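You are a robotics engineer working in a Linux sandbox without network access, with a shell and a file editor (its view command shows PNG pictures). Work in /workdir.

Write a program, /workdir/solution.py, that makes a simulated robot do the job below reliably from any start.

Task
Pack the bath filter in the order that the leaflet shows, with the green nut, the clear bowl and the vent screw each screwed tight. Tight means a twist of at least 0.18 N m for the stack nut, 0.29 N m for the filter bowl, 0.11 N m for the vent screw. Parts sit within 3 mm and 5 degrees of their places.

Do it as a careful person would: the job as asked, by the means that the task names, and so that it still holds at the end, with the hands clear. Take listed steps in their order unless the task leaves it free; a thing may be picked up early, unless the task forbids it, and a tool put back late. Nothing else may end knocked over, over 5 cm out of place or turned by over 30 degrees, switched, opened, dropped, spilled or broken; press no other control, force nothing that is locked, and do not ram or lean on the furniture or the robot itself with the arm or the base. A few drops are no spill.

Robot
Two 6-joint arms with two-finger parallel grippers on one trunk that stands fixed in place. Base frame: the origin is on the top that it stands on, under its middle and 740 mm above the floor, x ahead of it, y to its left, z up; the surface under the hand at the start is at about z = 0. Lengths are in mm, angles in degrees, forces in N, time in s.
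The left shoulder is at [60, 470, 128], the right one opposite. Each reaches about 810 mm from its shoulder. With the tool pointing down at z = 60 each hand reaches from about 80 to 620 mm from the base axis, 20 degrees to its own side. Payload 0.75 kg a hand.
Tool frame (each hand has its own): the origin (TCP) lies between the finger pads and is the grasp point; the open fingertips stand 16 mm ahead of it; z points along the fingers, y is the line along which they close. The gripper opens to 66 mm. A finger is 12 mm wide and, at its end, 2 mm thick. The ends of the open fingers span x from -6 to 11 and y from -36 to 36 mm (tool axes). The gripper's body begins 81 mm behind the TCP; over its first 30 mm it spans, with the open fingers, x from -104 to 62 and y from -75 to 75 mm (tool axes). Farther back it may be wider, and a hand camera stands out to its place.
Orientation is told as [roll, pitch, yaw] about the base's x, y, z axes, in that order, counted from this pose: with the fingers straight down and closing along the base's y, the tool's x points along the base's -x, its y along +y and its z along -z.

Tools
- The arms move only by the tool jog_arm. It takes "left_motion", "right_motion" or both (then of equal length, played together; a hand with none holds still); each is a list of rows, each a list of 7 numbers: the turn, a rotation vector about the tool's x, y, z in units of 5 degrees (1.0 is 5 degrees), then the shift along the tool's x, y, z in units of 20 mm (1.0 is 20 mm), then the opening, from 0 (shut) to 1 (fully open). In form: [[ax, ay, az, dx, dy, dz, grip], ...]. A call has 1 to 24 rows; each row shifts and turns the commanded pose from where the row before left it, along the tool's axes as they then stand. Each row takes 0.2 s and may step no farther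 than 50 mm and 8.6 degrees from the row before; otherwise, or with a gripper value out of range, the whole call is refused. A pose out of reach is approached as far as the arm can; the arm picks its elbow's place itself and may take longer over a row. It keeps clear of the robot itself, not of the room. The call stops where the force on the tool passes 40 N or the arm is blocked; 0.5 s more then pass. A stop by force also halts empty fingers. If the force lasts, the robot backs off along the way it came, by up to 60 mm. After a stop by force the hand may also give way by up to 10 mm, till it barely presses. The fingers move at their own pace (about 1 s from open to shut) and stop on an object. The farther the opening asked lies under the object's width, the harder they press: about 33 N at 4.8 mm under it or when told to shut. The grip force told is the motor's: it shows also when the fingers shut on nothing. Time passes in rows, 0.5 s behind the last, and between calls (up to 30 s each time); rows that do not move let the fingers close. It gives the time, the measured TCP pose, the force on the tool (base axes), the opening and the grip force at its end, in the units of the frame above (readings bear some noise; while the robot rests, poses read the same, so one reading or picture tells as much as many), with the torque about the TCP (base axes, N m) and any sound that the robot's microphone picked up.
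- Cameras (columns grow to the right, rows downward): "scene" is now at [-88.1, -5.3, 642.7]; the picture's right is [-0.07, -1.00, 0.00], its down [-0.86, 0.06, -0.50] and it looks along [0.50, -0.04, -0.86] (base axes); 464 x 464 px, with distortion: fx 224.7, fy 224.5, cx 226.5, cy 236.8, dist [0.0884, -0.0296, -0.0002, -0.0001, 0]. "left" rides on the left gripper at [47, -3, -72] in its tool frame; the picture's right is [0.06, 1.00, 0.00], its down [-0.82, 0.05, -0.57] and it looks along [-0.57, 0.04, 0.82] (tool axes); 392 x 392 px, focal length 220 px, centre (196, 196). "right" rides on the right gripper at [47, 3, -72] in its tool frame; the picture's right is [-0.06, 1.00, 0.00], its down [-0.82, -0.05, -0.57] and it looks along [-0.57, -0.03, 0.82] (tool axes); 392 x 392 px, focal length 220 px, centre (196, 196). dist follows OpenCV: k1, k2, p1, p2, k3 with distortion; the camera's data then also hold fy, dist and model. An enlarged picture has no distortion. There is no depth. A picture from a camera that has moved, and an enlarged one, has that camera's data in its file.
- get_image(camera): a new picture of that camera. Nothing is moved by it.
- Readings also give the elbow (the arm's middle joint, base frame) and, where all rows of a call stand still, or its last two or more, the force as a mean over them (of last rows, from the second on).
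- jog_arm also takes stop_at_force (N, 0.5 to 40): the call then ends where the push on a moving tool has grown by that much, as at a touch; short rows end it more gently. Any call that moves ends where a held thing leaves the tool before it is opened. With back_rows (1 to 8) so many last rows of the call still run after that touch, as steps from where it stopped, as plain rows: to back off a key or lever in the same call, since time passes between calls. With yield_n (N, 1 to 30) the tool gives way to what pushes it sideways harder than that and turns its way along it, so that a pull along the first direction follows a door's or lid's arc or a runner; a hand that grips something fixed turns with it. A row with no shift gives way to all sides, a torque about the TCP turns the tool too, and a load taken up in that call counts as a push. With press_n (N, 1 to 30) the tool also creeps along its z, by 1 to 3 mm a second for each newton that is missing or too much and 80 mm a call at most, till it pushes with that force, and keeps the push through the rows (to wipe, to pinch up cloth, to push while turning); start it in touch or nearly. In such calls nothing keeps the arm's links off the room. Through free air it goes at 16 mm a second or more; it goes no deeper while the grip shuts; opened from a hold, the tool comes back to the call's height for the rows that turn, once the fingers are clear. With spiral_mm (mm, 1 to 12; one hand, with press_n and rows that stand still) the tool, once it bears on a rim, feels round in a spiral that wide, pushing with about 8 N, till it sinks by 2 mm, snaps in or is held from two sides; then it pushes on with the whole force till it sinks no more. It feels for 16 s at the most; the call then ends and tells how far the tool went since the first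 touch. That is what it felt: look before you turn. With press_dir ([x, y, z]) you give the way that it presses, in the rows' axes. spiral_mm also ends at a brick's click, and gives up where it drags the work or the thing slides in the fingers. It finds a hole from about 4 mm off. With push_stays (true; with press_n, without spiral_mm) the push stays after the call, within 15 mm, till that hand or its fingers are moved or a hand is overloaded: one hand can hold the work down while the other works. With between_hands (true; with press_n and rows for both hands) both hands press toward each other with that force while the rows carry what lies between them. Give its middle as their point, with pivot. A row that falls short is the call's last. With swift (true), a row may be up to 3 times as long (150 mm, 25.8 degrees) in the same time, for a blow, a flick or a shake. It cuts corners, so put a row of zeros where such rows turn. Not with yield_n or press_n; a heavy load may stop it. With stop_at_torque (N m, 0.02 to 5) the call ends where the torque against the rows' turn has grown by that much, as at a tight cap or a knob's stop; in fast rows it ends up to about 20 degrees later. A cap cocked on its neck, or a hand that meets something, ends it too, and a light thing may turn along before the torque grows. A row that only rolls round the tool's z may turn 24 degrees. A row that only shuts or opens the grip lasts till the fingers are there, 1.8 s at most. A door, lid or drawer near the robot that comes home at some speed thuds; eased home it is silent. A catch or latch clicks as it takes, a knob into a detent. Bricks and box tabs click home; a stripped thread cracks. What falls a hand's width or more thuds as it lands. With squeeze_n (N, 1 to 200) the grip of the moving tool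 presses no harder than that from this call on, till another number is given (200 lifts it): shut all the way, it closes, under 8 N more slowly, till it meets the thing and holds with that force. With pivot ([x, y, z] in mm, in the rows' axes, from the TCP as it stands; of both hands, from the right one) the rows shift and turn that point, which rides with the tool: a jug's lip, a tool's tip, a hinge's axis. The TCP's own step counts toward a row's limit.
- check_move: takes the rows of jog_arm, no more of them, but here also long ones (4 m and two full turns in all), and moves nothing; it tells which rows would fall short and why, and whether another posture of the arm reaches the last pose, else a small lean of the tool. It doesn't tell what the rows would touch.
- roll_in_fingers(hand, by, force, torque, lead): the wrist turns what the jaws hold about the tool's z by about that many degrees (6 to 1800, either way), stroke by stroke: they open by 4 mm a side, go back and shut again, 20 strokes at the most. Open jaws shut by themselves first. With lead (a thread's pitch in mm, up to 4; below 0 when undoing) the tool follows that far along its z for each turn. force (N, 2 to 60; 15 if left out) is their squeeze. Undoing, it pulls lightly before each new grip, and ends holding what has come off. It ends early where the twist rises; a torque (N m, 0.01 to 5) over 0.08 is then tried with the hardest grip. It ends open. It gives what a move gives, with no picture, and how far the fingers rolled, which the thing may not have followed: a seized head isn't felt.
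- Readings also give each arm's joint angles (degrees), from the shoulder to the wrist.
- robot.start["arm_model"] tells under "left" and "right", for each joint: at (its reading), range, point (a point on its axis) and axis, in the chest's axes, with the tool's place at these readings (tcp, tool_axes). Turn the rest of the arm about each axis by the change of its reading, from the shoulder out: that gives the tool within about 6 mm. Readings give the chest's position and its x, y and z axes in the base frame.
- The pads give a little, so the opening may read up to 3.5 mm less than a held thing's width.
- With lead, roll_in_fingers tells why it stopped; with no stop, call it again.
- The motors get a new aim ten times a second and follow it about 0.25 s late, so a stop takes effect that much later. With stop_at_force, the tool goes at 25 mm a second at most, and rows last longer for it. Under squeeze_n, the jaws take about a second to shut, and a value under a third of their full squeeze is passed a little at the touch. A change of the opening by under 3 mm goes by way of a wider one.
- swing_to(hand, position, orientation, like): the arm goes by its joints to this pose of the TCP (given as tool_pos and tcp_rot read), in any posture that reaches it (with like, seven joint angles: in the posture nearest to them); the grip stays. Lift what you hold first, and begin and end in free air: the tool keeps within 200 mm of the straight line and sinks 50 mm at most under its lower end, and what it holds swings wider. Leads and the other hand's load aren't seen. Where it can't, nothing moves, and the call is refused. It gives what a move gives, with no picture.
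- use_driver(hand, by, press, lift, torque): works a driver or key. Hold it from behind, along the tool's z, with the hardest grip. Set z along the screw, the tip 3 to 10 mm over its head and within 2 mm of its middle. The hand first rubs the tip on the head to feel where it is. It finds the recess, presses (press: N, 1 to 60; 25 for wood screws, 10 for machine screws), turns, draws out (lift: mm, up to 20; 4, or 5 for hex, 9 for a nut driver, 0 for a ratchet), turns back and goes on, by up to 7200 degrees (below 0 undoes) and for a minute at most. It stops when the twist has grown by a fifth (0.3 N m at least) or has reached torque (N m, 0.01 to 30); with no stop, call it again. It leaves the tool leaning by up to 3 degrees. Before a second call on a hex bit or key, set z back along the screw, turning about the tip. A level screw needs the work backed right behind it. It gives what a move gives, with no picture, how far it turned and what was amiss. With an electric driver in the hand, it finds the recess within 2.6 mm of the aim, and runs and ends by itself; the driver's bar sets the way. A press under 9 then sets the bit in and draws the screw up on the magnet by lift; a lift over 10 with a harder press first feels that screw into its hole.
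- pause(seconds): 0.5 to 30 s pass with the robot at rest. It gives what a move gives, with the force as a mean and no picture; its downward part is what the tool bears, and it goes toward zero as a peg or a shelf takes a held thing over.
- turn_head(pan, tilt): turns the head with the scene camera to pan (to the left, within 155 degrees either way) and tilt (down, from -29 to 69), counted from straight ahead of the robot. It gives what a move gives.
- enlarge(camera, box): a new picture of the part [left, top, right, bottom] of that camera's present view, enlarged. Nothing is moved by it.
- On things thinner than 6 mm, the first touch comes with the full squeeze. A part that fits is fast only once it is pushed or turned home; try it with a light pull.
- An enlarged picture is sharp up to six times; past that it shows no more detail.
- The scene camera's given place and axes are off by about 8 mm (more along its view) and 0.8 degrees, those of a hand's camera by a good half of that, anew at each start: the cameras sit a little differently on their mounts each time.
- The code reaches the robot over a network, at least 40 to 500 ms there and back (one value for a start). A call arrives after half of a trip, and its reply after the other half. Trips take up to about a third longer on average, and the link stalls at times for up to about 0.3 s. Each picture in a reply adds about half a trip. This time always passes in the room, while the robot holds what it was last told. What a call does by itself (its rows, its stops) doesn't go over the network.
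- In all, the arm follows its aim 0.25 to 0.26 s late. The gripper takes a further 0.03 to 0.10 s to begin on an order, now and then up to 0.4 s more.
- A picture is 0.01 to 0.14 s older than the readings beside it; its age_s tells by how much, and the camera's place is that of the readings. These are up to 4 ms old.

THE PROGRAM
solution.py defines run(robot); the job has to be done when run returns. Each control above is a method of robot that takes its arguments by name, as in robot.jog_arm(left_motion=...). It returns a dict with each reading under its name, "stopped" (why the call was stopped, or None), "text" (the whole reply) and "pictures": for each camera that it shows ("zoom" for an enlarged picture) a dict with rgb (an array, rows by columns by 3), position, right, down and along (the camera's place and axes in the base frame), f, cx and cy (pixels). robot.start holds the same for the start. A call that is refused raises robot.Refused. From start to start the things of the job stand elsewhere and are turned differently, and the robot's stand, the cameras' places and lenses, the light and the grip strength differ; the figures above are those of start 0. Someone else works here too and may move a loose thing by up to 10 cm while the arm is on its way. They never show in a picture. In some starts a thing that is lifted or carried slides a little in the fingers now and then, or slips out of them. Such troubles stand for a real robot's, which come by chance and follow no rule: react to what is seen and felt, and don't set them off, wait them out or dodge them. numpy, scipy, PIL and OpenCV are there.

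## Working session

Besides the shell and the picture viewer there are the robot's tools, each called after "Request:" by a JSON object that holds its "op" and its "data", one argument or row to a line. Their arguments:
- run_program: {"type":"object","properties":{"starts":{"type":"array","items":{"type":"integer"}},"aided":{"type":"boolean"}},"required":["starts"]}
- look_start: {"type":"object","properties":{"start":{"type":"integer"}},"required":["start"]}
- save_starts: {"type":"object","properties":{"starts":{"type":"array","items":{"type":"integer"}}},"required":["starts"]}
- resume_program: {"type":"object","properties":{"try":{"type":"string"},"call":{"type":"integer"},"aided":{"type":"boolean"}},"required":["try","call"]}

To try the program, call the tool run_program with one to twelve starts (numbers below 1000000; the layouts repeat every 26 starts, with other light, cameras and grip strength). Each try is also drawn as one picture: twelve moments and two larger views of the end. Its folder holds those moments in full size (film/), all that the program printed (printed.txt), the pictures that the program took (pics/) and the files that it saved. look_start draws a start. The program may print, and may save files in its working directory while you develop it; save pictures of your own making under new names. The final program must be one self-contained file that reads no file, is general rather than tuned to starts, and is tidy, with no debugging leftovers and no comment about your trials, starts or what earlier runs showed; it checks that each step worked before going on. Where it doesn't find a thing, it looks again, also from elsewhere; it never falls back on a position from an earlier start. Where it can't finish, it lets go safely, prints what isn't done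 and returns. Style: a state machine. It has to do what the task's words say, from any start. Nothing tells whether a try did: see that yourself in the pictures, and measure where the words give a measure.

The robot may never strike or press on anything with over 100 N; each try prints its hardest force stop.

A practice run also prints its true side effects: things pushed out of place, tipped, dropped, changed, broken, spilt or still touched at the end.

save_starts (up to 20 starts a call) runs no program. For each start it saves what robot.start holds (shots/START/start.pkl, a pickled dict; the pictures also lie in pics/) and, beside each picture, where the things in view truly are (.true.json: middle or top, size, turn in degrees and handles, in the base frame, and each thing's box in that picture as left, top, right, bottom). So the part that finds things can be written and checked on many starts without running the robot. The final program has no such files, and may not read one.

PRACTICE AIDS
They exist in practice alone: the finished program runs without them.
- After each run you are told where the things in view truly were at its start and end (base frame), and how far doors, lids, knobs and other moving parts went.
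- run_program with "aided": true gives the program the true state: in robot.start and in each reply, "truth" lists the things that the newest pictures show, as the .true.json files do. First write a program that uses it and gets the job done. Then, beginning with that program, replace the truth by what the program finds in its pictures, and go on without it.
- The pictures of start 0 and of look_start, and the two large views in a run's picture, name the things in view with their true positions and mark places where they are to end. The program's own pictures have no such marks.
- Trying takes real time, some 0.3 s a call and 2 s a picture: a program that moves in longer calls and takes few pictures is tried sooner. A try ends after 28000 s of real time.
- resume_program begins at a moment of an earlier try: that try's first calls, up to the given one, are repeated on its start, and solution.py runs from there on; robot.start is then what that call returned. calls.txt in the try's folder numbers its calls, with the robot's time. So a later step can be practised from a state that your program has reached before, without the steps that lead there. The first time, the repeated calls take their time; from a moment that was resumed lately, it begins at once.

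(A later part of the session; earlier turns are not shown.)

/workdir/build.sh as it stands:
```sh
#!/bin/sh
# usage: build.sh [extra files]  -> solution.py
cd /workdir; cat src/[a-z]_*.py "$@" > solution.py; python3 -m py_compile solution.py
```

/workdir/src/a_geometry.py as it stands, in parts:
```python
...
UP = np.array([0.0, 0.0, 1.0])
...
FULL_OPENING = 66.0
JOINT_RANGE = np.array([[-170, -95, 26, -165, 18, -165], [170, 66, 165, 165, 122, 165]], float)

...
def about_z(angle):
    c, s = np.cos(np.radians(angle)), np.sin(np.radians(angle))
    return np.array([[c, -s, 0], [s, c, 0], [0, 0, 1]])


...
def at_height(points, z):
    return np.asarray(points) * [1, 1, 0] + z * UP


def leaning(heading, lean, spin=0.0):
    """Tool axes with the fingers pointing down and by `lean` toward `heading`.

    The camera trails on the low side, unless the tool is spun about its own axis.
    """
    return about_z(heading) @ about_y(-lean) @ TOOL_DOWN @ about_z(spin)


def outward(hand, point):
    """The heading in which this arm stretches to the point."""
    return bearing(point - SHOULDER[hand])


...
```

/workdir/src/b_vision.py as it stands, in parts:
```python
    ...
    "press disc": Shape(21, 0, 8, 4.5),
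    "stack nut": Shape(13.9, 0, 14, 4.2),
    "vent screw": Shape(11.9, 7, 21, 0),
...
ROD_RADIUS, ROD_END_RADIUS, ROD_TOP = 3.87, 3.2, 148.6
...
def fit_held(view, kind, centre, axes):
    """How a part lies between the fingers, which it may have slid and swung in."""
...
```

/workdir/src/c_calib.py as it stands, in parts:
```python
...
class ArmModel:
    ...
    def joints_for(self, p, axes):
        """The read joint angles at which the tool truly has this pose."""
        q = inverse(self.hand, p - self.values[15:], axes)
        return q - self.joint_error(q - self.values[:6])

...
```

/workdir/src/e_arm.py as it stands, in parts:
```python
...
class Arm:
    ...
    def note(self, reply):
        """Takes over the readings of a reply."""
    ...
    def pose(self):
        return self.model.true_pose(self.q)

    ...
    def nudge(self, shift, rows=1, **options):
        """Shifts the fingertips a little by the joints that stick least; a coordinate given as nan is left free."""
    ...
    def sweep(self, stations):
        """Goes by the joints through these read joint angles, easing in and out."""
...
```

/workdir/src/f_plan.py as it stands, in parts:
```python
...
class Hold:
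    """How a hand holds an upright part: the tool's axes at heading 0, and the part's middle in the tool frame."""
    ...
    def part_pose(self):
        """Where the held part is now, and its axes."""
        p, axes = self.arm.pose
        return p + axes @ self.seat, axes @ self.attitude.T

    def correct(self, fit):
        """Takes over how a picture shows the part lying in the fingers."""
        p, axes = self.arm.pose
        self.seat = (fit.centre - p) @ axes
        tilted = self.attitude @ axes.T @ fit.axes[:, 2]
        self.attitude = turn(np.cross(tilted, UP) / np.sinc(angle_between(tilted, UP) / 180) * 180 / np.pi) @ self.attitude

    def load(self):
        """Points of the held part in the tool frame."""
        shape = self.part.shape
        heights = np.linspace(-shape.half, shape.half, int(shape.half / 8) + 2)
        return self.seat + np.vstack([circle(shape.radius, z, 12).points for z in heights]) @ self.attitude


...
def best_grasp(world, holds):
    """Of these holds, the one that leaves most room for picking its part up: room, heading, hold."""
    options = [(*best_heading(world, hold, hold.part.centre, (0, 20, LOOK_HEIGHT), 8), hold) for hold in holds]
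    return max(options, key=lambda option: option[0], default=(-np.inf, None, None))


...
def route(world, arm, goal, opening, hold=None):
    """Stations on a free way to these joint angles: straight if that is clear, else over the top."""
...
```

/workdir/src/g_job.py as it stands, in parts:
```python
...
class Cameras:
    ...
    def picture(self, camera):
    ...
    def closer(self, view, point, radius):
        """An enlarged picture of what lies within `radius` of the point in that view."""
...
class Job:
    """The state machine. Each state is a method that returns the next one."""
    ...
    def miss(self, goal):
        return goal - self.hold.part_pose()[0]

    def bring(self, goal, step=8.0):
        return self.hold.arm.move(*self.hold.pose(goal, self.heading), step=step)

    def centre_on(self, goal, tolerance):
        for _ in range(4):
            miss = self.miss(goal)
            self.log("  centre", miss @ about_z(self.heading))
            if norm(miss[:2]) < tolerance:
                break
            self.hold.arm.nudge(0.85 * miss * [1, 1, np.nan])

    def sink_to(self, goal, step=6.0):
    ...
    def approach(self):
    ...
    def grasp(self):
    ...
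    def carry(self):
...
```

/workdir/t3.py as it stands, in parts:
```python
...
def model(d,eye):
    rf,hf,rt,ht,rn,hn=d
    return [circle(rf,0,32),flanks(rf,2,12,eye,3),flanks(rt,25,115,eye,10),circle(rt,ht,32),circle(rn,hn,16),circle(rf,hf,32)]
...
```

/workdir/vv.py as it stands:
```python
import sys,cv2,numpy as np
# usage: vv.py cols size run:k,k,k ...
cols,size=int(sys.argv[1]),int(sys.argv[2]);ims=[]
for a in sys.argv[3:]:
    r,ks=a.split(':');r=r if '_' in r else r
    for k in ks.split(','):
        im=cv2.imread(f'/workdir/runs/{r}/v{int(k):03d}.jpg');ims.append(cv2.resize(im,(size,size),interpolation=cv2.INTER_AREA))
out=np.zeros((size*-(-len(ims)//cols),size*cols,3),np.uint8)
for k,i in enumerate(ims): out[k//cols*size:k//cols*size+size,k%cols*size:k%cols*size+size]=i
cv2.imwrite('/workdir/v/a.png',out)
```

Request:
{"op": "run_program", "data": {
  "starts": [0,3,5,6]
}}

```text
start 0: the program ran to its end; ended at 340 s after 257 calls; force stops 0; side effects: none; picture: runs/021_start0/film.png
truly, at the start (base frame, mm): seal ring middle [475.0, 100.0, 14.0], turned -90.0 degrees; grid disc middle [361.0, 166.0, 4.0], turned -105.0 degrees; felt pad middle [330.0, -359.0, 4.0], turned 174.0 degrees; grid disc middle [315.0, 66.0, 4.0], turned -96.0 degrees; carbon pad middle [195.0, -247.0, 4.0], turned 160.0 degrees; grid disc middle [187.0, -43.0, 4.0], turned -109.0 degrees; felt pad middle [408.0, 93.0, 4.0], turned -14.0 degrees; grid disc middle [438.0, 181.0, 4.0], turned -64.0 degrees; carbon pad middle [419.0, -140.0, 4.0], turned -101.0 degrees; grid disc middle [239.0, 189.0, 4.0], turned 37.0 degrees; felt pad middle [210.0, -327.0, 4.0], turned 160.0 degrees; press disc middle [316.0, -238.0, 4.0], turned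 -115.0 degrees; stack nut middle [461.0, -17.0, 7.0], turned -99.0 degrees; filter bowl middle [455.0, -234.0, 65.0], turned -99.0 degrees; vent screw middle [254.0, 69.0, 11.0], turned -8.0 degrees; trial strip middle [333.0, 295.0, 14.0], turned -89.0 degrees
truly, at the end (base frame, mm): seal ring middle [365.0, -49.0, 32.0], turned -71.0 degrees; grid disc middle [365.0, -50.0, 64.0], turned -126.0 degrees; felt pad middle [330.0, -359.0, 4.0], turned 174.0 degrees; grid disc middle [315.0, 66.0, 4.0], turned -96.0 degrees; carbon pad middle [365.0, -50.0, 72.0], turned 144.0 degrees; grid disc middle [365.0, -50.0, 48.0], turned -79.0 degrees; felt pad middle [365.0, -50.0, 56.0], turned -28.0 degrees; grid disc middle [365.0, -50.0, 80.0], turned -80.0 degrees; carbon pad middle [419.0, -140.0, 4.0], turned -101.0 degrees; grid disc middle [239.0, 189.0, 4.0], turned 37.0 degrees; felt pad middle [210.0, -327.0, 4.0], turned 160.0 degrees; press disc middle [316.0, -238.0, 4.0], turned -115.0 degrees; stack nut middle [461.0, -17.0, 7.0], turned -99.0 degrees; filter bowl middle [455.0, -234.0, 65.0], turned -99.0 degrees; vent screw middle [254.0, 69.0, 11.0], turned -8.0 degrees; trial rack middle [355.0, 530.0, 70.0], turned -90.0 degrees
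ended at step 6

start 3: the program ran to its end; ended at 527 s after 362 calls; force stops 0; side effects: filter nut is still touched; picture: runs/021_start3/film.png
truly, at the start (base frame, mm): seal ring middle [425.0, 150.0, 14.0], turned -90.0 degrees; grid disc middle [309.0, 132.0, 4.0], turned -33.0 degrees; felt pad middle [366.0, -343.0, 4.0], turned -133.0 degrees; grid disc middle [175.0, 55.0, 4.0], turned -161.0 degrees; carbon pad middle [350.0, -226.0, 4.0], turned 9.0 degrees; grid disc middle [273.0, 225.0, 4.0], turned -17.0 degrees; felt pad middle [231.0, -121.0, 4.0], turned -81.0 degrees; grid disc middle [352.0, -107.0, 4.0], turned 28.0 degrees; carbon pad middle [387.0, 48.0, 4.0], turned -54.0 degrees; grid disc middle [399.0, 255.0, 4.0], turned 171.0 degrees; felt pad middle [65.0, -207.0, 4.0], turned 105.0 degrees; press disc middle [155.0, -99.0, 4.0], turned 123.0 degrees; stack nut middle [424.0, -39.0, 7.0], turned -90.0 degrees; filter bowl middle [246.0, -200.0, 65.0], turned -96.0 degrees; vent screw middle [94.0, 94.0, 11.0], turned -25.0 degrees; trial strip middle [283.0, 345.0, 14.0], turned -89.0 degrees
truly, at the end (base frame, mm): seal ring middle [314.0, 1.0, 32.0], turned -72.0 degrees; grid disc middle [316.0, 0.0, 64.0], turned -40.0 degrees; felt pad middle [315.0, 0.0, 119.0], turned -114.0 degrees; grid disc middle [315.0, 1.0, 48.0], turned -148.0 degrees; carbon pad middle [315.0, 1.0, 72.0], turned -9.0 degrees; grid disc middle [315.0, 0.0, 111.0], turned -47.0 degrees; felt pad middle [315.0, 0.0, 56.0], turned -69.0 degrees; grid disc middle [316.0, 0.0, 95.0], turned 29.0 degrees; carbon pad middle [315.0, 0.0, 103.0], turned 16.0 degrees; grid disc middle [316.0, 0.0, 80.0], turned 141.0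 degrees; felt pad middle [315.0, 1.0, 87.0], turned 58.0 degrees; press disc middle [315.0, 0.0, 127.0], turned 109.0 degrees; stack nut middle [317.0, 0.0, 186.0], turned -95.0 degrees; filter bowl middle [246.0, -200.0, 65.0], turned -96.0 degrees; vent screw middle [94.0, 94.0, 11.0], turned -25.0 degrees; filter leaflet middle [582.0, 0.0, 133.0], turned -89.0 degrees
ended at step 12

start 5: the program ran to its end; ended at 509 s after 404 calls; force stops 0; side effects: filter press is still touched; picture: runs/021_start5/film.png
truly, at the start (base frame, mm): seal ring middle [475.0, 100.0, 14.0], turned -90.0 degrees; grid disc middle [435.0, 205.0, 4.0], turned 85.0 degrees; felt pad middle [490.0, -81.0, 4.0], turned -17.0 degrees; grid disc middle [278.0, 120.0, 4.0], turned -161.0 degrees; carbon pad middle [103.0, -144.0, 4.0], turned 110.0 degrees; grid disc middle [140.0, 179.0, 4.0], turned -75.0 degrees; felt pad middle [332.0, -257.0, 4.0], turned -113.0 degrees; grid disc middle [267.0, 28.0, 4.0], turned -24.0 degrees; carbon pad middle [399.0, -138.0, 4.0], turned 28.0 degrees; grid disc middle [488.0, 15.0, 4.0], turned 159.0 degrees; felt pad middle [176.0, -25.0, 4.0], turned -167.0 degrees; press disc middle [251.0, -214.0, 4.0], turned 81.0 degrees; stack nut middle [178.0, -130.0, 7.0], turned -68.0 degrees; filter bowl middle [474.0, -224.0, 65.0], turned -76.0 degrees; vent screw middle [319.0, -179.0, 11.0], turned 59.0 degrees; trial strip middle [265.0, 292.0, 14.0], turned -93.0 degrees
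truly, at the end (base frame, mm): seal ring middle [365.0, -49.0, 32.0], turned -74.0 degrees; grid disc middle [365.0, -50.0, 111.0], turned 52.0 degrees; felt pad middle [365.0, -50.0, 87.0], turned -7.0 degrees; grid disc middle [365.0, -50.0, 80.0], turned -173.0 degrees; carbon pad middle [364.0, -50.0, 72.0], turned 143.0 degrees; grid disc middle [365.0, -50.0, 95.0], turned -104.0 degrees; felt pad middle [365.0, -50.0, 119.0], turned -99.0 degrees; grid disc middle [365.0, -50.0, 48.0], turned -35.0 degrees; carbon pad middle [365.0, -50.0, 103.0], turned -9.0 degrees; grid disc middle [365.0, -50.0, 64.0], turned 144.0 degrees; felt pad middle [365.0, -50.0, 56.0], turned -150.0 degrees; press disc middle [363.0, -53.0, 156.0], turned 78.0 degrees; stack nut middle [178.0, -130.0, 7.0], turned -68.0 degrees; filter bowl middle [474.0, -224.0, 65.0], turned -76.0 degrees; vent screw middle [319.0, -179.0, 11.0], turned 59.0 degrees; filter leaflet middle [631.0, -87.0, 133.0], turned -90.0 degrees
ended at step 11

start 6: the program ran to its end; ended at 482 s after 348 calls; force stops 0; side effects: filter nut is still touched; picture: runs/021_start6/film.png
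truly, at the start (base frame, mm): seal ring middle [475.0, 150.0, 14.0], turned -90.0 degrees; grid disc middle [382.0, 175.0, 4.0], turned -40.0 degrees; felt pad middle [256.0, -268.0, 4.0], turned 136.0 degrees; grid disc middle [160.0, 221.0, 4.0], turned 114.0 degrees; carbon pad middle [71.0, -84.0, 4.0], turned -42.0 degrees; grid disc middle [129.0, 102.0, 4.0], turned 122.0 degrees; felt pad middle [232.0, -140.0, 4.0], turned -121.0 degrees; grid disc middle [151.0, -71.0, 4.0], turned -59.0 degrees; carbon pad middle [442.0, -98.0, 4.0], turned -22.0 degrees; grid disc middle [239.0, 184.0, 4.0], turned -74.0 degrees; felt pad middle [222.0, 22.0, 4.0], turned -3.0 degrees; press disc middle [454.0, -207.0, 4.0], turned 39.0 degrees; stack nut middle [484.0, 253.0, 7.0], turned 111.0 degrees; filter bowl middle [349.0, -249.0, 65.0], turned 112.0 degrees; vent screw middle [277.0, 87.0, 11.0], turned -51.0 degrees; trial strip middle [367.0, 347.0, 14.0], turned -95.0 degrees
truly, at the end (base frame, mm): seal ring middle [365.0, 0.0, 32.0], turned -70.0 degrees; grid disc middle [365.0, 1.0, 95.0], turned -55.0 degrees; felt pad middle [365.0, 0.0, 119.0], turned 126.0 degrees; grid disc middle [365.0, 0.0, 111.0], turned 103.0 degrees; carbon pad middle [365.0, 0.0, 103.0], turned -61.0 degrees; grid disc middle [365.0, 0.0, 64.0], turned 145.0 degrees; felt pad middle [365.0, 0.0, 87.0], turned -105.0 degrees; grid disc middle [365.0, 0.0, 48.0], turned -37.0 degrees; carbon pad middle [365.0, 0.0, 72.0], turned -10.0 degrees; grid disc middle [365.0, 0.0, 80.0], turned -78.0 degrees; felt pad middle [365.0, 0.0, 56.0], turned 10.0 degrees; press disc middle [365.0, 0.0, 127.0], turned -9.0 degrees; stack nut middle [363.0, -2.0, 186.0], turned 112.0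 degrees; filter bowl middle [349.0, -249.0, 65.0], turned 112.0 degrees; vent screw middle [277.0, 87.0, 11.0], turned -51.0 degrees; filter leaflet middle [624.0, -59.0, 133.0], turned -90.0 degrees
ended at step 12
```

```bash
cd /workdir; grep -h STOP runs/021_*/log.txt | cut -c1-200; echo; tail -12 runs/021_start0/log.txt | cut -c1-170; echo; sed -n '/== align 11/,$p' runs/021_start5/log.txt | cut -c1-150 | head -50; grep -c BLOCKED runs/021_*/log.txt
```

```text
 247  330.3   centre [  2.99  -1.25 -59.32]
 248  331.1 == back_off 6
 250  333.0 == choose 6
 250  333.0 choose felt pad right [ 210.1  -328.66    4.  ] 8.00 43.28 False
 250  333.0 == approach 6
 252    0.0 look ([-0.05  0.14  0.21], 1.00, 1.00) () [v45]
 252    0.0 == grasp 6
 254    0.0 rod ([-0.08 -0.38 -0.12], 1.00, 0.96) [v46]
 255  338.5   sink [  2.37  -0.28 -16.39]
 255  338.5   centre [  2.37  -0.28 -16.39]
 255  338.5 == back_off 6
 257  340.4 == choose 6

 349  467.6 == align 11
 351    0.0 held 37.80 ([ 2.46 -0.56 -1.25], 0.11, 1.00, 0.66)
 351    0.0 rod ([-2.37 -0.05 -0.13], 0.71, 0.18) [v62]
 351    0.0 == thread 11
 353  470.3   sink [2.38 0.61 0.65]
 353  470.3   centre [ 2.38  0.61 -3.35]
 354  471.1   centre [ 0.54  0.64 -3.78]
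 355  471.9   centre [ 0.54  0.64 -3.68]
 356  472.8   centre [ 0.6   0.56 -3.68]
 359    0.0 rod ([ 0.04 -0.01 -0.03], 0.48, 0.67) ([ 0.11 -0.16 -0.19], 0.24) [v63]
 360  475.7 entered [-0.13 -0.1  -3.83]
 361    0.0 BLOCKED [v64]
 362  477.1   centre [ 1.95 -1.59 -3.61]
 363  477.9   centre [ 1.27 -1.08 -4.27]
 364  478.8   centre [ 1.21 -1.   -4.38]
 365  479.6   centre [ 1.15 -0.92 -4.58]
 368    0.0 rod ([-0.11  0.01  0.16], 0.41, 0.71) ([ 0.   -0.08  0.08], 0.20) [v65]
 369  482.5 entered [-1.16 -0.01 -5.5 ]
 370    0.0 BLOCKED [v66]
 371  483.9   centre [-3.01 -0.14 -6.23]
 372  484.8   centre [-1.34 -1.21 -5.34]
 373  485.6   centre [-0.99 -0.97 -5.2 ]
 374  486.4   centre [ 1.   -0.38 -4.49]
 377    0.0 rod ([-0.01 -0.01  0.05], 0.58, 0.75) ([-0.19 -0.02  0.16], 0.22) [v67]
 378  489.3 entered [-1.54 -0.22 -4.4 ]
 379    0.0 BLOCKED [v68]
 380  490.7   centre [ 1.59  1.05 -3.58]
 381  491.5   centre [ 0.94 -0.18 -4.94]
 382  492.5   centre [-0.76  0.15 -6.47]
 383  493.4   centre [ 0.52  0.5  -5.98]
 386    0.0 rod ([0.02 0.04 0.02], 1.04, 0.72) ([ 0.21 -0.5   0.58], 0.23) [v69]
 387  496.2 entered [-1.68  1.08 -5.1 ]
 388    0.0 BLOCKED [v70]
 389  497.6   centre [ 0.56 -2.06 -2.97]
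 390  498.5   centre [-0.57  0.09 -3.78]
 391  499.3   centre [-0.51  0.17 -3.9 ]
 392  500.1   centre [-0.41 -0.65 -3.79]
 395    0.0 rod ([-0.15  0.    0.01], 0.69, 0.75) ([ 1.37 -0.45 -0.05], 0.23) [v71]
 396  502.9 entered [-1.64 -0.62 -4.07]
 397    0.0 BLOCKED [v72]
 398  504.4   centre [-0.51  0.64 -2.7 ]
 399  505.3   centre [-0.03  0.33 -2.17]
 401    0.0 rod ([ 0.03  0.02 -0.01], 0.94, 0.74) ([-0.03 -0.34  0.34], 0.15) [v73]
 402  507.4 entered [-1.63 -0.03 -3.99]
 403    0.0 BLOCKED [v74]
runs/021_start0/log.txt:0
runs/021_start3/log.txt:2
runs/021_start5/log.txt:7
runs/021_start6/log.txt:0
```

```bash
cd /workdir && sed -n '/== choose 6/,$p' runs/021_start0/log.txt | cut -c1-150 | head -14; sed -n '206,213p' runs/021_start0/replies.txt | cut -c1-330;  python vv.py 4 450 021_start5:62,63,64,66,68,70 021_start0:32,46
```

```text
 188  269.4 == choose 6
 188  269.4 choose felt pad right [ 210.01 -328.69    4.  ] 8.00 43.29 False
 188  269.4 == approach 6
 191    0.0 look ([-0.06  0.2   0.04], 1.00, 1.00) () [v31]
 191    0.0 == grasp 6
 193    0.0 rod ([ 0.06 -0.25 -0.05], 1.00, 0.94) [v32]
 194  279.9   sink [ -0.01  -0.01 -14.87]
 194  279.9   centre [ -0.01  -0.01 -14.87]
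 194  279.9 == back_off 6
 196  281.9 == choose 6
 196  281.9 choose felt pad right [ 209.99 -328.76    4.  ] 8.00 43.28 False
 196  281.9 == approach 6
 198    0.0 look ([0.03 0.1  0.21], 1.00, 1.00) () [v33]
 198    0.0 == grasp 6
206 jog_arm {'right_motion': 6} right_tool_pos=[208.9, -335.9, 43.8] right_tcp_rot=[-0.2, -21.4, 44.5] right_force=[1.1, -0.6, 6.1] right_moment=[-0.11, 0.29, -0.03] right_width=53.9 right_grip_force=0.0 right_joint angles=[41.0, -32.2, 0.0, 160.0, 2.1, 30.8, -5.2]
207 get_image {'camera': 'right'} 
208 jog_arm {'right_motion': 5} right_tool_pos=[207.9, -335.1, 32.6] right_tcp_rot=[0.0, -21.2, 45.0] right_force=[1.6, 0.7, 5.6] right_moment=[-0.21, 0.26, 0.05] right_width=53.9 right_grip_force=0.2 right_joint angles=[41.0, -29.4, 0.0, 161.2, 3.1, 27.2, -6.6]
209 jog_arm {'right_motion': 1} right_tool_pos=[207.8, -335.2, 32.4] right_tcp_rot=[0.0, -21.2, 45.0] right_force=[1.5, 0.2, 7.3] right_mean force=[1.57, -0.19, 6.59] right_moment=[-0.23, 0.24, 0.03] right_width=53.9 right_grip_force=0.0 right_joint angles=[41.0, -29.4, 0.0, 161.2, 3.1, 27.2, -6.6]
210 jog_arm {'right_motion': 3} right_tool_pos=[208.3, -334.2, 80.4] right_tcp_rot=[0.2, -20.9, 44.8] right_force=[0.5, -0.5, -8.4] right_moment=[0.25, -0.18, -0.04] right_width=53.9 right_grip_force=0.1 right_joint angles=[40.9, -38.2, 0.0, 154.6, 2.4, 42.8, -5.4]
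211 jog_arm {'right_motion': 4} right_tool_pos=[208.2, -334.3, 76.2] right_tcp_rot=[-0.1, -21.1, 45.4] right_force=[-0.1, 0.2, 6.0] right_moment=[-0.19, 0.27, -0.01] right_width=53.9 right_grip_force=0.0 right_joint angles=[41.0, -37.8, 0.0, 155.4, 2.2, 41.4, -5.8]
212 get_image {'camera': 'right'} 
213 jog_arm {'right_motion': 6} right_tool_pos=[207.3, -334.6, 43.9] right_tcp_rot=[0.2, -21.2, 44.8] right_force=[1.4, -0.3, 5.9] right_moment=[-0.17, 0.3, -0.03] right_width=53.9 right_grip_force=0.2 right_joint angles=[41.2, -32.2, 0.0, 159.9, 2.8, 31.3, -5.8]
```

View /workdir/v/a.png

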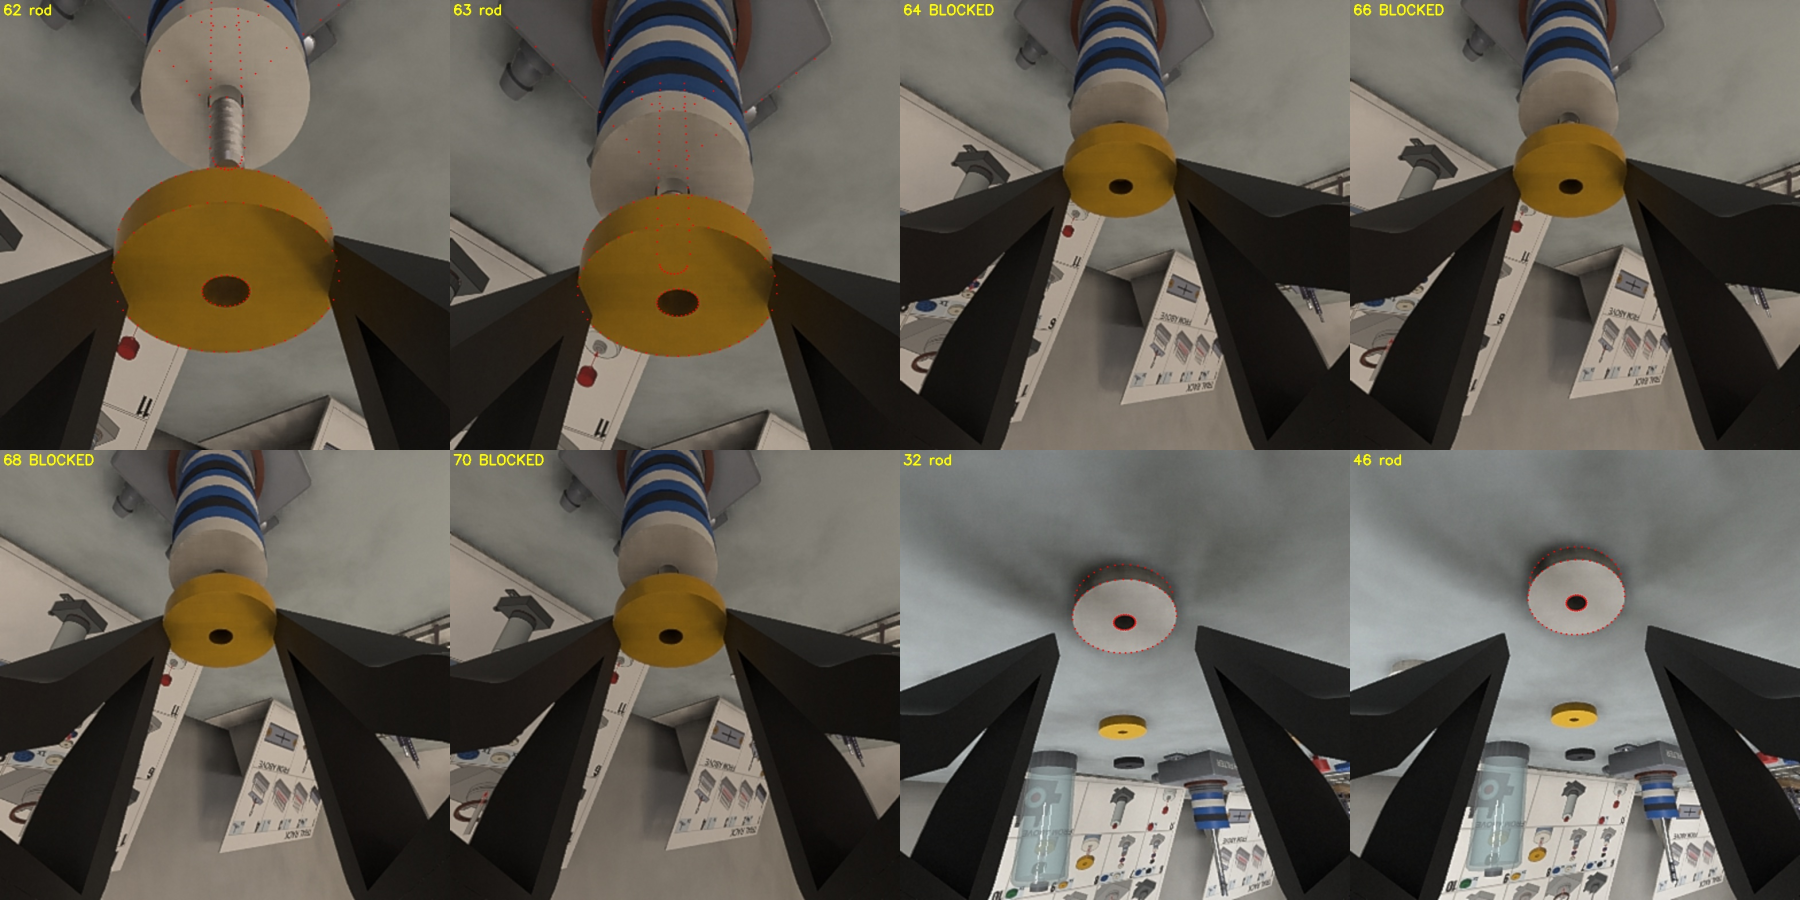

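```bash
cd /workdir && python - <<'E'
import json,glob
f=sorted(glob.glob('shots/0/**/*.true.json',recursive=True))[0]
for t in json.load(open(f)) if isinstance(json.load(open(f)),list) else json.load(open(f))['things']:
    print({k:v for k,v in t.items() if k not in('box',)})
E
grep -h -A1 'align 11' runs/021_*/log.txt | cut -c1-150; grep -h  ' held ' runs/021_start[36]/log.txt | cut -c1-150
```

```text
{'name': 'seal ring', 'centre': [475.0, 100.0, 14.0], 'size': [58.0, 58.0, 4.0], 'yaw': -90.0, 'tilt': 0, 'foot_top_z': [12.0, 16.0]}
{'name': 'grid disc', 'centre': [361.0, 166.0, 4.0], 'size': [42.0, 42.0, 8.0], 'yaw': -105.0, 'tilt': 0, 'foot_top_z': [0.0, 8.0]}
{'name': 'felt pad', 'centre': [330.0, -359.0, 4.0], 'size': [42.0, 42.0, 8.0], 'yaw': 174.0, 'tilt': 0, 'foot_top_z': [0.0, 8.0]}
{'name': 'grid disc', 'centre': [315.0, 66.0, 4.0], 'size': [42.0, 42.0, 8.0], 'yaw': -96.0, 'tilt': 0, 'foot_top_z': [0.0, 8.0]}
{'name': 'carbon pad', 'centre': [195.0, -247.0, 4.0], 'size': [42.0, 42.0, 8.0], 'yaw': 160.0, 'tilt': 0, 'foot_top_z': [0.0, 8.0]}
{'name': 'grid disc', 'centre': [187.0, -43.0, 4.0], 'size': [42.0, 42.0, 8.0], 'yaw': -109.0, 'tilt': 0, 'foot_top_z': [0.0, 8.0]}
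{'name': 'felt pad', 'centre': [408.0, 93.0, 4.0], 'size': [42.0, 42.0, 8.0], 'yaw': -14.0, 'tilt': 0, 'foot_top_z': [0.0, 8.0]}
{'name': 'grid disc', 'centre': [438.0, 181.0, 4.0], 'size': [42.0, 42.0, 8.0], 'yaw': -64.0, 'tilt': 0, 'foot_top_z': [0.0, 8.0]}
{'name': 'carbon pad', 'centre': [419.0, -140.0, 4.0], 'size': [42.0, 42.0, 8.0], 'yaw': -101.0, 'tilt': 0, 'foot_top_z': [0.0, 8.0]}
{'name': 'grid disc', 'centre': [239.0, 189.0, 4.0], 'size': [42.0, 42.0, 8.0], 'yaw': 37.0, 'tilt': 0, 'foot_top_z': [0.0, 8.0]}
{'name': 'felt pad', 'centre': [210.0, -327.0, 4.0], 'size': [42.0, 42.0, 8.0], 'yaw': 160.0, 'tilt': 0, 'foot_top_z': [0.0, 8.0]}
{'name': 'press disc', 'centre': [316.0, -238.0, 4.0], 'size': [42.0, 42.0, 8.0], 'yaw': -115.0, 'tilt': 0, 'foot_top_z': [0.0, 8.0]}
{'name': 'stack nut', 'centre': [461.0, -17.0, 7.0], 'size': [28.0, 28.0, 14.0], 'yaw': -99.0, 'tilt': 0, 'foot_top_z': [0.0, 14.0]}
{'name': 'filter bowl', 'centre': [455.0, -234.0, 65.0], 'size': [56.0, 56.0, 130.0], 'yaw': -99.0, 'tilt': 0, 'foot_top_z': [0.0, 130.0]}
{'name': 'vent screw', 'centre': [254.0, 69.0, 11.0], 'size': [24.0, 24.0, 21.0], 'yaw': -8.0, 'tilt': 0, 'foot_top_z': [0.0, 21.0]}
{'name': 'trial strip', 'centre': [333.0, 295.0, 14.0], 'size': [90.0, 5.0, 2.0], 'yaw': -89.0, 'tilt': 0, 'foot_top_z': [13.0, 15.0]}
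 332  494.7 == align 11
 334    0.0 held 40.70 ([ 0.42 -0.28 -0.71], 1.05, 1.00, 0.71)
--
 349  467.6 == align 11
 351    0.0 held 37.80 ([ 2.46 -0.56 -1.25], 0.11, 1.00, 0.66)
--
 323  454.0 == align 11
 325    0.0 held 38.00 ([ 0.74  0.63 -0.11], 0.26, 1.00, 0.83)
  60    0.0 held 56.20 ([-0.62 -0.45  2.6 ], 1.31, 1.00, 0.87)
  82    0.0 held 40.70 ([ 1.11 -0.52 -0.53], 0.39, 1.00, 0.87)
 103    0.0 held 40.30 ([ 1.04 -0.46  0.7 ], 0.62, 1.00, 0.97)
 144    0.0 held 37.80 ([ 1.6  -0.61 -0.7 ], 0.53, 1.00, 0.79)
 167    0.0 held 38.20 ([ 2.04 -0.44 -0.54], 0.38, 1.00, 0.91)
 193    0.0 held 37.80 ([-0.08 -0.54  0.38], 0.21, 1.00, 0.86)
 216    0.0 held 40.70 ([ 2.99 -0.28 -0.83], 0.54, 1.00, 1.00)
 242    0.0 held 39.60 ([ 0.31 -0.38 -0.7 ], 0.39, 1.00, 0.93)
 265    0.0 held 39.60 ([ 2.13 -0.19 -0.05], 0.65, 1.00, 0.88)
 287    0.0 held 39.20 ([ 0.77 -0.67 -0.08], 0.46, 1.00, 0.86)
 313    0.0 held 40.70 ([-0.53 -0.27 -0.09], 0.70, 1.00, 0.98)
 334    0.0 held 40.70 ([ 0.42 -0.28 -0.71], 1.05, 1.00, 0.71)
 362    0.0 held 24.80 ([ 2.34 -0.35 -2.78], 3.35, 1.00, 0.50)
  58    0.0 held 55.50 ([-1.13 -0.1   3.03], 0.58, 1.00, 0.82)
  78    0.0 held 37.80 ([ 0.38 -0.19  0.46], 0.21, 1.00, 0.88)
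 102    0.0 held 37.80 ([ 0.32 -0.14  0.84], 0.26, 1.00, 0.90)
 124    0.0 held 38.00 ([ 0.64 -0.2  -0.2 ], 0.36, 1.00, 0.91)
 151    0.0 held 37.80 ([ 1.04  0.58 -0.9 ], 0.88, 1.00, 0.91)
 179    0.0 held 38.00 ([1.43 0.06 0.02], 0.64, 1.00, 0.94)
 200    0.0 held 40.80 ([-0.11 -0.16  0.84], 0.12, 1.00, 0.95)
 220    0.0 held 40.80 ([ 0.77 -0.14  0.43], 0.18, 1.00, 0.96)
 245    0.0 held 39.20 ([-1.38  0.48  0.64], 0.56, 1.00, 0.96)
 280    0.0 held 38.00 ([ 5.67  0.17 -0.41], 0.62, 1.00, 0.94)
 301    0.0 held 38.00 ([1.2  0.7  1.12], 0.57, 1.00, 0.90)
 325    0.0 held 38.00 ([ 0.74  0.63 -0.11], 0.26, 1.00, 0.83)
 348    0.0 held 26.50 ([ 1.72  0.11 -1.17], 3.00, 1.00, 0.49)
```

```bash
cd /workdir && tail -14 runs/021_start3/log.txt | cut -c1-150; tail -4 runs/021_start6/log.txt | cut -c1-150; ls runs/021_start3/s03[456]* runs/021_start6/s03[34]*; python vv.py 3 600 021_start3:$(grep -o '\[v[0-9]*' runs/021_start3/log.txt | tail -3 | tr -d '[v' | tail -2| paste -sd,) 021_start6:$(grep -o '\[v[0-9]*' runs/021_start6/log.txt | tail -1 | tr -d '[v')
```

```text
 350    0.0 == choose 12
 350    0.0 choose stack nut right [424.55 -37.84   7.  ] 7.67 69.85 False
 350    0.0 == approach 12
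 352    0.0 look ([-0.12  2.48 -3.97], 1.00, 0.82) () [v66]
 352    0.0 == grasp 12
 354    0.0 rod ([ 0.55 -0.01 -0.79], 1.00, 0.60) [v67]
 355  518.7   sink [-0.08  0.64 -2.28]
 356  519.6   sink [-0.06  0.47 -2.38]
 357  520.5   centre [-0.02  0.37 -2.38]
 358  521.5 shut 24.80 [-3.61  3.09 -2.47]
 359  523.0 == carry 12
 360  526.2 == align 12
 362    0.0 held 24.80 ([ 2.34 -0.35 -2.78], 3.35, 1.00, 0.50)
 362    0.0 rod ([0.09 0.08 0.38], 0.93, 0.32) [v68]
 345  478.2 == carry 12
 346  482.0 == align 12
 348    0.0 held 26.50 ([ 1.72  0.11 -1.17], 3.00, 1.00, 0.49)
 348    0.0 rod ([ 0.2   0.11 -0.05], 0.85, 0.32) [v65]
runs/021_start3/s0344_release.pkl
runs/021_start3/s0348_approach.pkl
runs/021_start3/s0348_choose.pkl
runs/021_start3/s0350_approach.pkl
runs/021_start3/s0350_choose.pkl
runs/021_start3/s0352_grasp.pkl
runs/021_start3/s0359_carry.pkl
runs/021_start3/s0360_align.pkl
runs/021_start6/s0333_release.pkl
runs/021_start6/s0337_approach.pkl
runs/021_start6/s0337_choose.pkl
runs/021_start6/s0340_grasp.pkl
runs/021_start6/s0345_carry.pkl
runs/021_start6/s0346_align.pkl
```

View /workdir/v/a.png

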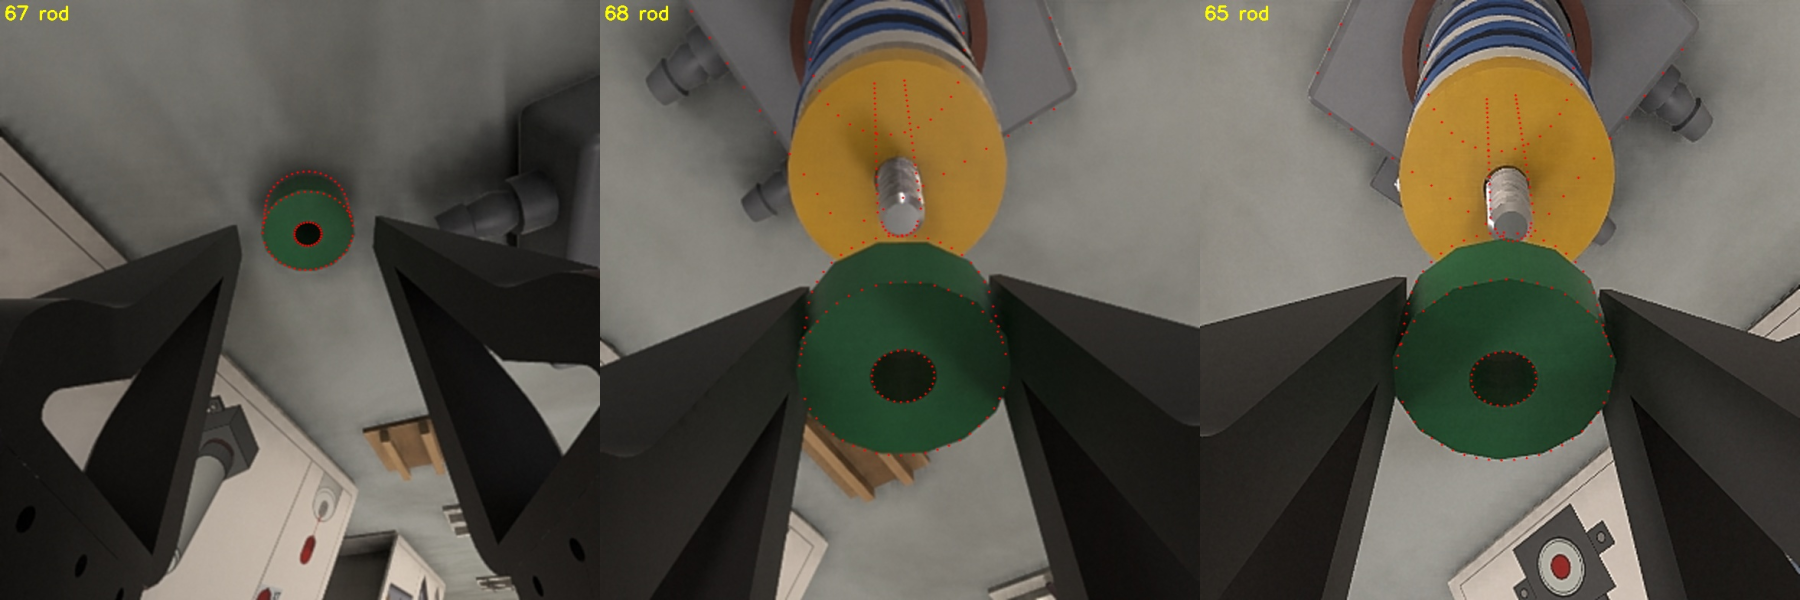

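```bash
cd /workdir && sed -i 's/\[170, 66, 165, 165, 122, 165\]/[170, 66, 156, 165, 122, 165]/' src/a_geometry.py && sed -i 's/"stack nut": Shape(13.9,/"stack nut": Shape(13.7,/' src/a_geometry.py && cat > xw.py <<'E'

def _watch(self, arm, z=150, dist=190, lean=50, off=0):
    axis = at_height(self.world.head.centre, z)
    h = outward(arm.hand, axis) + off
    axes = leaning(h, lean)
    eye = axis - dist * about_z(h)[:, 0] + 10 * UP
    p = eye - axes @ arm.model.mount[0]
    q = arm.model.joints_for(p, axes)
    self.log('watch', q)
    arm.grip = 1
    arm.sweep(route(self.world, arm, q, 66))
def _shot(self, tag, z=150, r=45, hand='left'):
    v = self.cameras.picture(hand)
    zoom = self.cameras.closer(v, at_height(self.world.head.centre, z), r)
    self.log(tag, view=zoom)
    return zoom
def _roll(self, arm, **kw):
    r = arm.note(self.robot.roll_in_fingers(hand=arm.hand, **kw)); arm.command = None
    self.log('roll', kw, arm.pose[0] - self.world.head.centre, arm.q, ' | '.join(l for l in r['text'].split('\n') if not l.startswith(('left_', 'right_', 'chest', 'head'))))
    return r
Job.watch, Job.shot, Job.roll = _watch, _shot, _roll
E
cat > x3.py <<'E'
RESUME='/workdir/runs/021_start3/s0350_choose.pkl'; STATE='exp'
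def exp(self):
    arm = self.arms['right']; part = [p for p in self.world.parts if p.kind == 'stack nut'][0]
    hold = Hold(arm, part, leaning(0, 0), np.array([0, 0, 16.5 - 5.5]), 40)
    room, self.heading, self.hold = best_grasp(self.world, [hold]); self.aside = False
    self.log(room, self.heading)
    self.approach(); self.grasp()
    self.watch(self.arms['left']); self.busy = arm
    self.carry()
    view = self.cameras.picture(arm.hand); centre, axes = hold.part_pose()
    zoom = self.cameras.closer(view, centre - 12 * UP, 45)
    fit = fit_held(zoom, part.kind, centre, axes)
    self.log('rod', fit.centre - centre, fit.tilt, fit.support, view=zoom, fit=fit)
    hold.correct(fit)
    tip = self.world.head.centre + (ROD_TOP + 7) * UP
    self.bring(tip + 14 * UP); self.sink_to(tip + 4 * UP); self.centre_on(tip, 0.5)
    self.shot('above')
    arm.nudge(self.miss(tip - 6 * UP), rows=5, learn=0)
    self.log('entered', self.miss(tip), arm.q)
    self.shot('on')
    self.roll(arm, by=360, force=15, torque=0.2, lead=1.5)
    self.shot('1 turn')
    self.roll(arm, by=720, force=15, torque=0.2, lead=1.5)
    self.shot('3 turns')
Job.exp = exp
E
./build.sh devrun.py xw.py x3.py
```

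```text
(no output)
```

Request:
{"op": "resume_program", "data": {
  "try": "021_start3",
  "call": 350
}}

```text
start 3: the program ran to its end; ended at 564 s after 28 calls; force stops 0; side effects: filter nut is still touched; picture: runs/022_start3/film.png
truly, at the start (base frame, mm): seal ring middle [425.0, 150.0, 14.0], turned -90.0 degrees; grid disc middle [309.0, 132.0, 4.0], turned -33.0 degrees; felt pad middle [366.0, -343.0, 4.0], turned -133.0 degrees; grid disc middle [175.0, 55.0, 4.0], turned -161.0 degrees; carbon pad middle [350.0, -226.0, 4.0], turned 9.0 degrees; grid disc middle [273.0, 225.0, 4.0], turned -17.0 degrees; felt pad middle [231.0, -121.0, 4.0], turned -81.0 degrees; grid disc middle [352.0, -107.0, 4.0], turned 28.0 degrees; carbon pad middle [387.0, 48.0, 4.0], turned -54.0 degrees; grid disc middle [399.0, 255.0, 4.0], turned 171.0 degrees; felt pad middle [65.0, -207.0, 4.0], turned 105.0 degrees; press disc middle [155.0, -99.0, 4.0], turned 123.0 degrees; stack nut middle [424.0, -39.0, 7.0], turned -90.0 degrees; filter bowl middle [246.0, -200.0, 65.0], turned -96.0 degrees; vent screw middle [94.0, 94.0, 11.0], turned -25.0 degrees; trial strip middle [283.0, 345.0, 14.0], turned -89.0 degrees
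truly, at the end (base frame, mm): seal ring middle [314.0, 1.0, 32.0], turned -72.0 degrees; grid disc middle [316.0, 0.0, 64.0], turned -40.0 degrees; felt pad middle [315.0, 0.0, 119.0], turned -114.0 degrees; grid disc middle [315.0, 1.0, 48.0], turned -148.0 degrees; carbon pad middle [315.0, 1.0, 72.0], turned -9.0 degrees; grid disc middle [315.0, 0.0, 111.0], turned -47.0 degrees; felt pad middle [315.0, 0.0, 56.0], turned -69.0 degrees; grid disc middle [316.0, 0.0, 95.0], turned 29.0 degrees; carbon pad middle [315.0, 0.0, 103.0], turned 16.0 degrees; grid disc middle [316.0, 0.0, 80.0], turned 141.0 degrees; felt pad middle [315.0, 1.0, 87.0], turned 58.0 degrees; press disc middle [315.0, 0.0, 127.0], turned 109.0 degrees; stack nut middle [322.0, -8.0, 145.0], turned 17.0 degrees; filter bowl middle [246.0, -200.0, 65.0], turned -96.0 degrees; vent screw middle [94.0, 94.0, 11.0], turned -25.0 degrees; filter leaflet middle [582.0, 0.0, 133.0], turned -89.0 degrees
ended at step 12
```

```bash
cd /workdir; cut -c1-330 runs/022_start3/log.txt; python vv.py 4 450 022_start3:3,4,5,6
```

```text
 350  512.9 == exp 12
 350  512.9 7.67 69.85
 352    0.0 look ([-0.17  1.85 -4.18], 1.00, 0.85) () [v1]
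 354    0.0 rod ([ 0.01 -0.4  -0.49], 1.00, 0.69) [v2]
 355  518.8   sink [-0.4   0.41 -1.63]
 356  519.7   sink [-0.45  0.28 -1.73]
 357  520.6   centre [-0.42  0.19 -1.73]
 358  521.7 shut 24.80 [-0.42 -0.13 -1.73]
 359  523.1 watch [-60.64  -7.95 128.94  -4.18   7.97   4.63]
 363    0.0 rod [ 0.76  0.6  -1.84] 4.45 0.51 [v3]
 365  533.4   sink [  1.17   0.04 -14.83]
 365  533.4   centre [  1.17   0.04 -18.83]
 366  534.2   centre [ -0.53  -0.01 -20.73]
 367  535.1   centre [ -0.34  -0.05 -18.83]
 369    0.0 above [v4]
 370  537.3 entered [0.29 0.24 0.18] [ 61.42  53.87  15.66   0.66 116.86   1.12]
 372    0.0 on [v5]
 373 STOP roll_in_fingers the grip shut on nothing
 373  560.8 roll {'by': 360, 'force': 15, 'torque': 0.2, 'lead': 1.5} [  3.98  -4.11 160.69] [ 60.97  49.64  25.47   0.13 111.46  34.23] clock: 560.8 | fingers rolled: 8.0 | strokes: 1 | stopped: the grip shut on nothing
 375    0.0 1 turn [v6]
 376 STOP roll_in_fingers the jaws are shut, and hold nothing
 376  563.4 roll {'by': 720, 'force': 15, 'torque': 0.2, 'lead': 1.5} [  3.99  -4.11 160.69] [ 60.94  49.5   25.73   0.22 111.29  34.24] clock: 563.4 | fingers rolled: 0.0 | strokes: 0 | stopped: the jaws are shut, and hold nothing
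 378    0.0 3 turns [v7]
```

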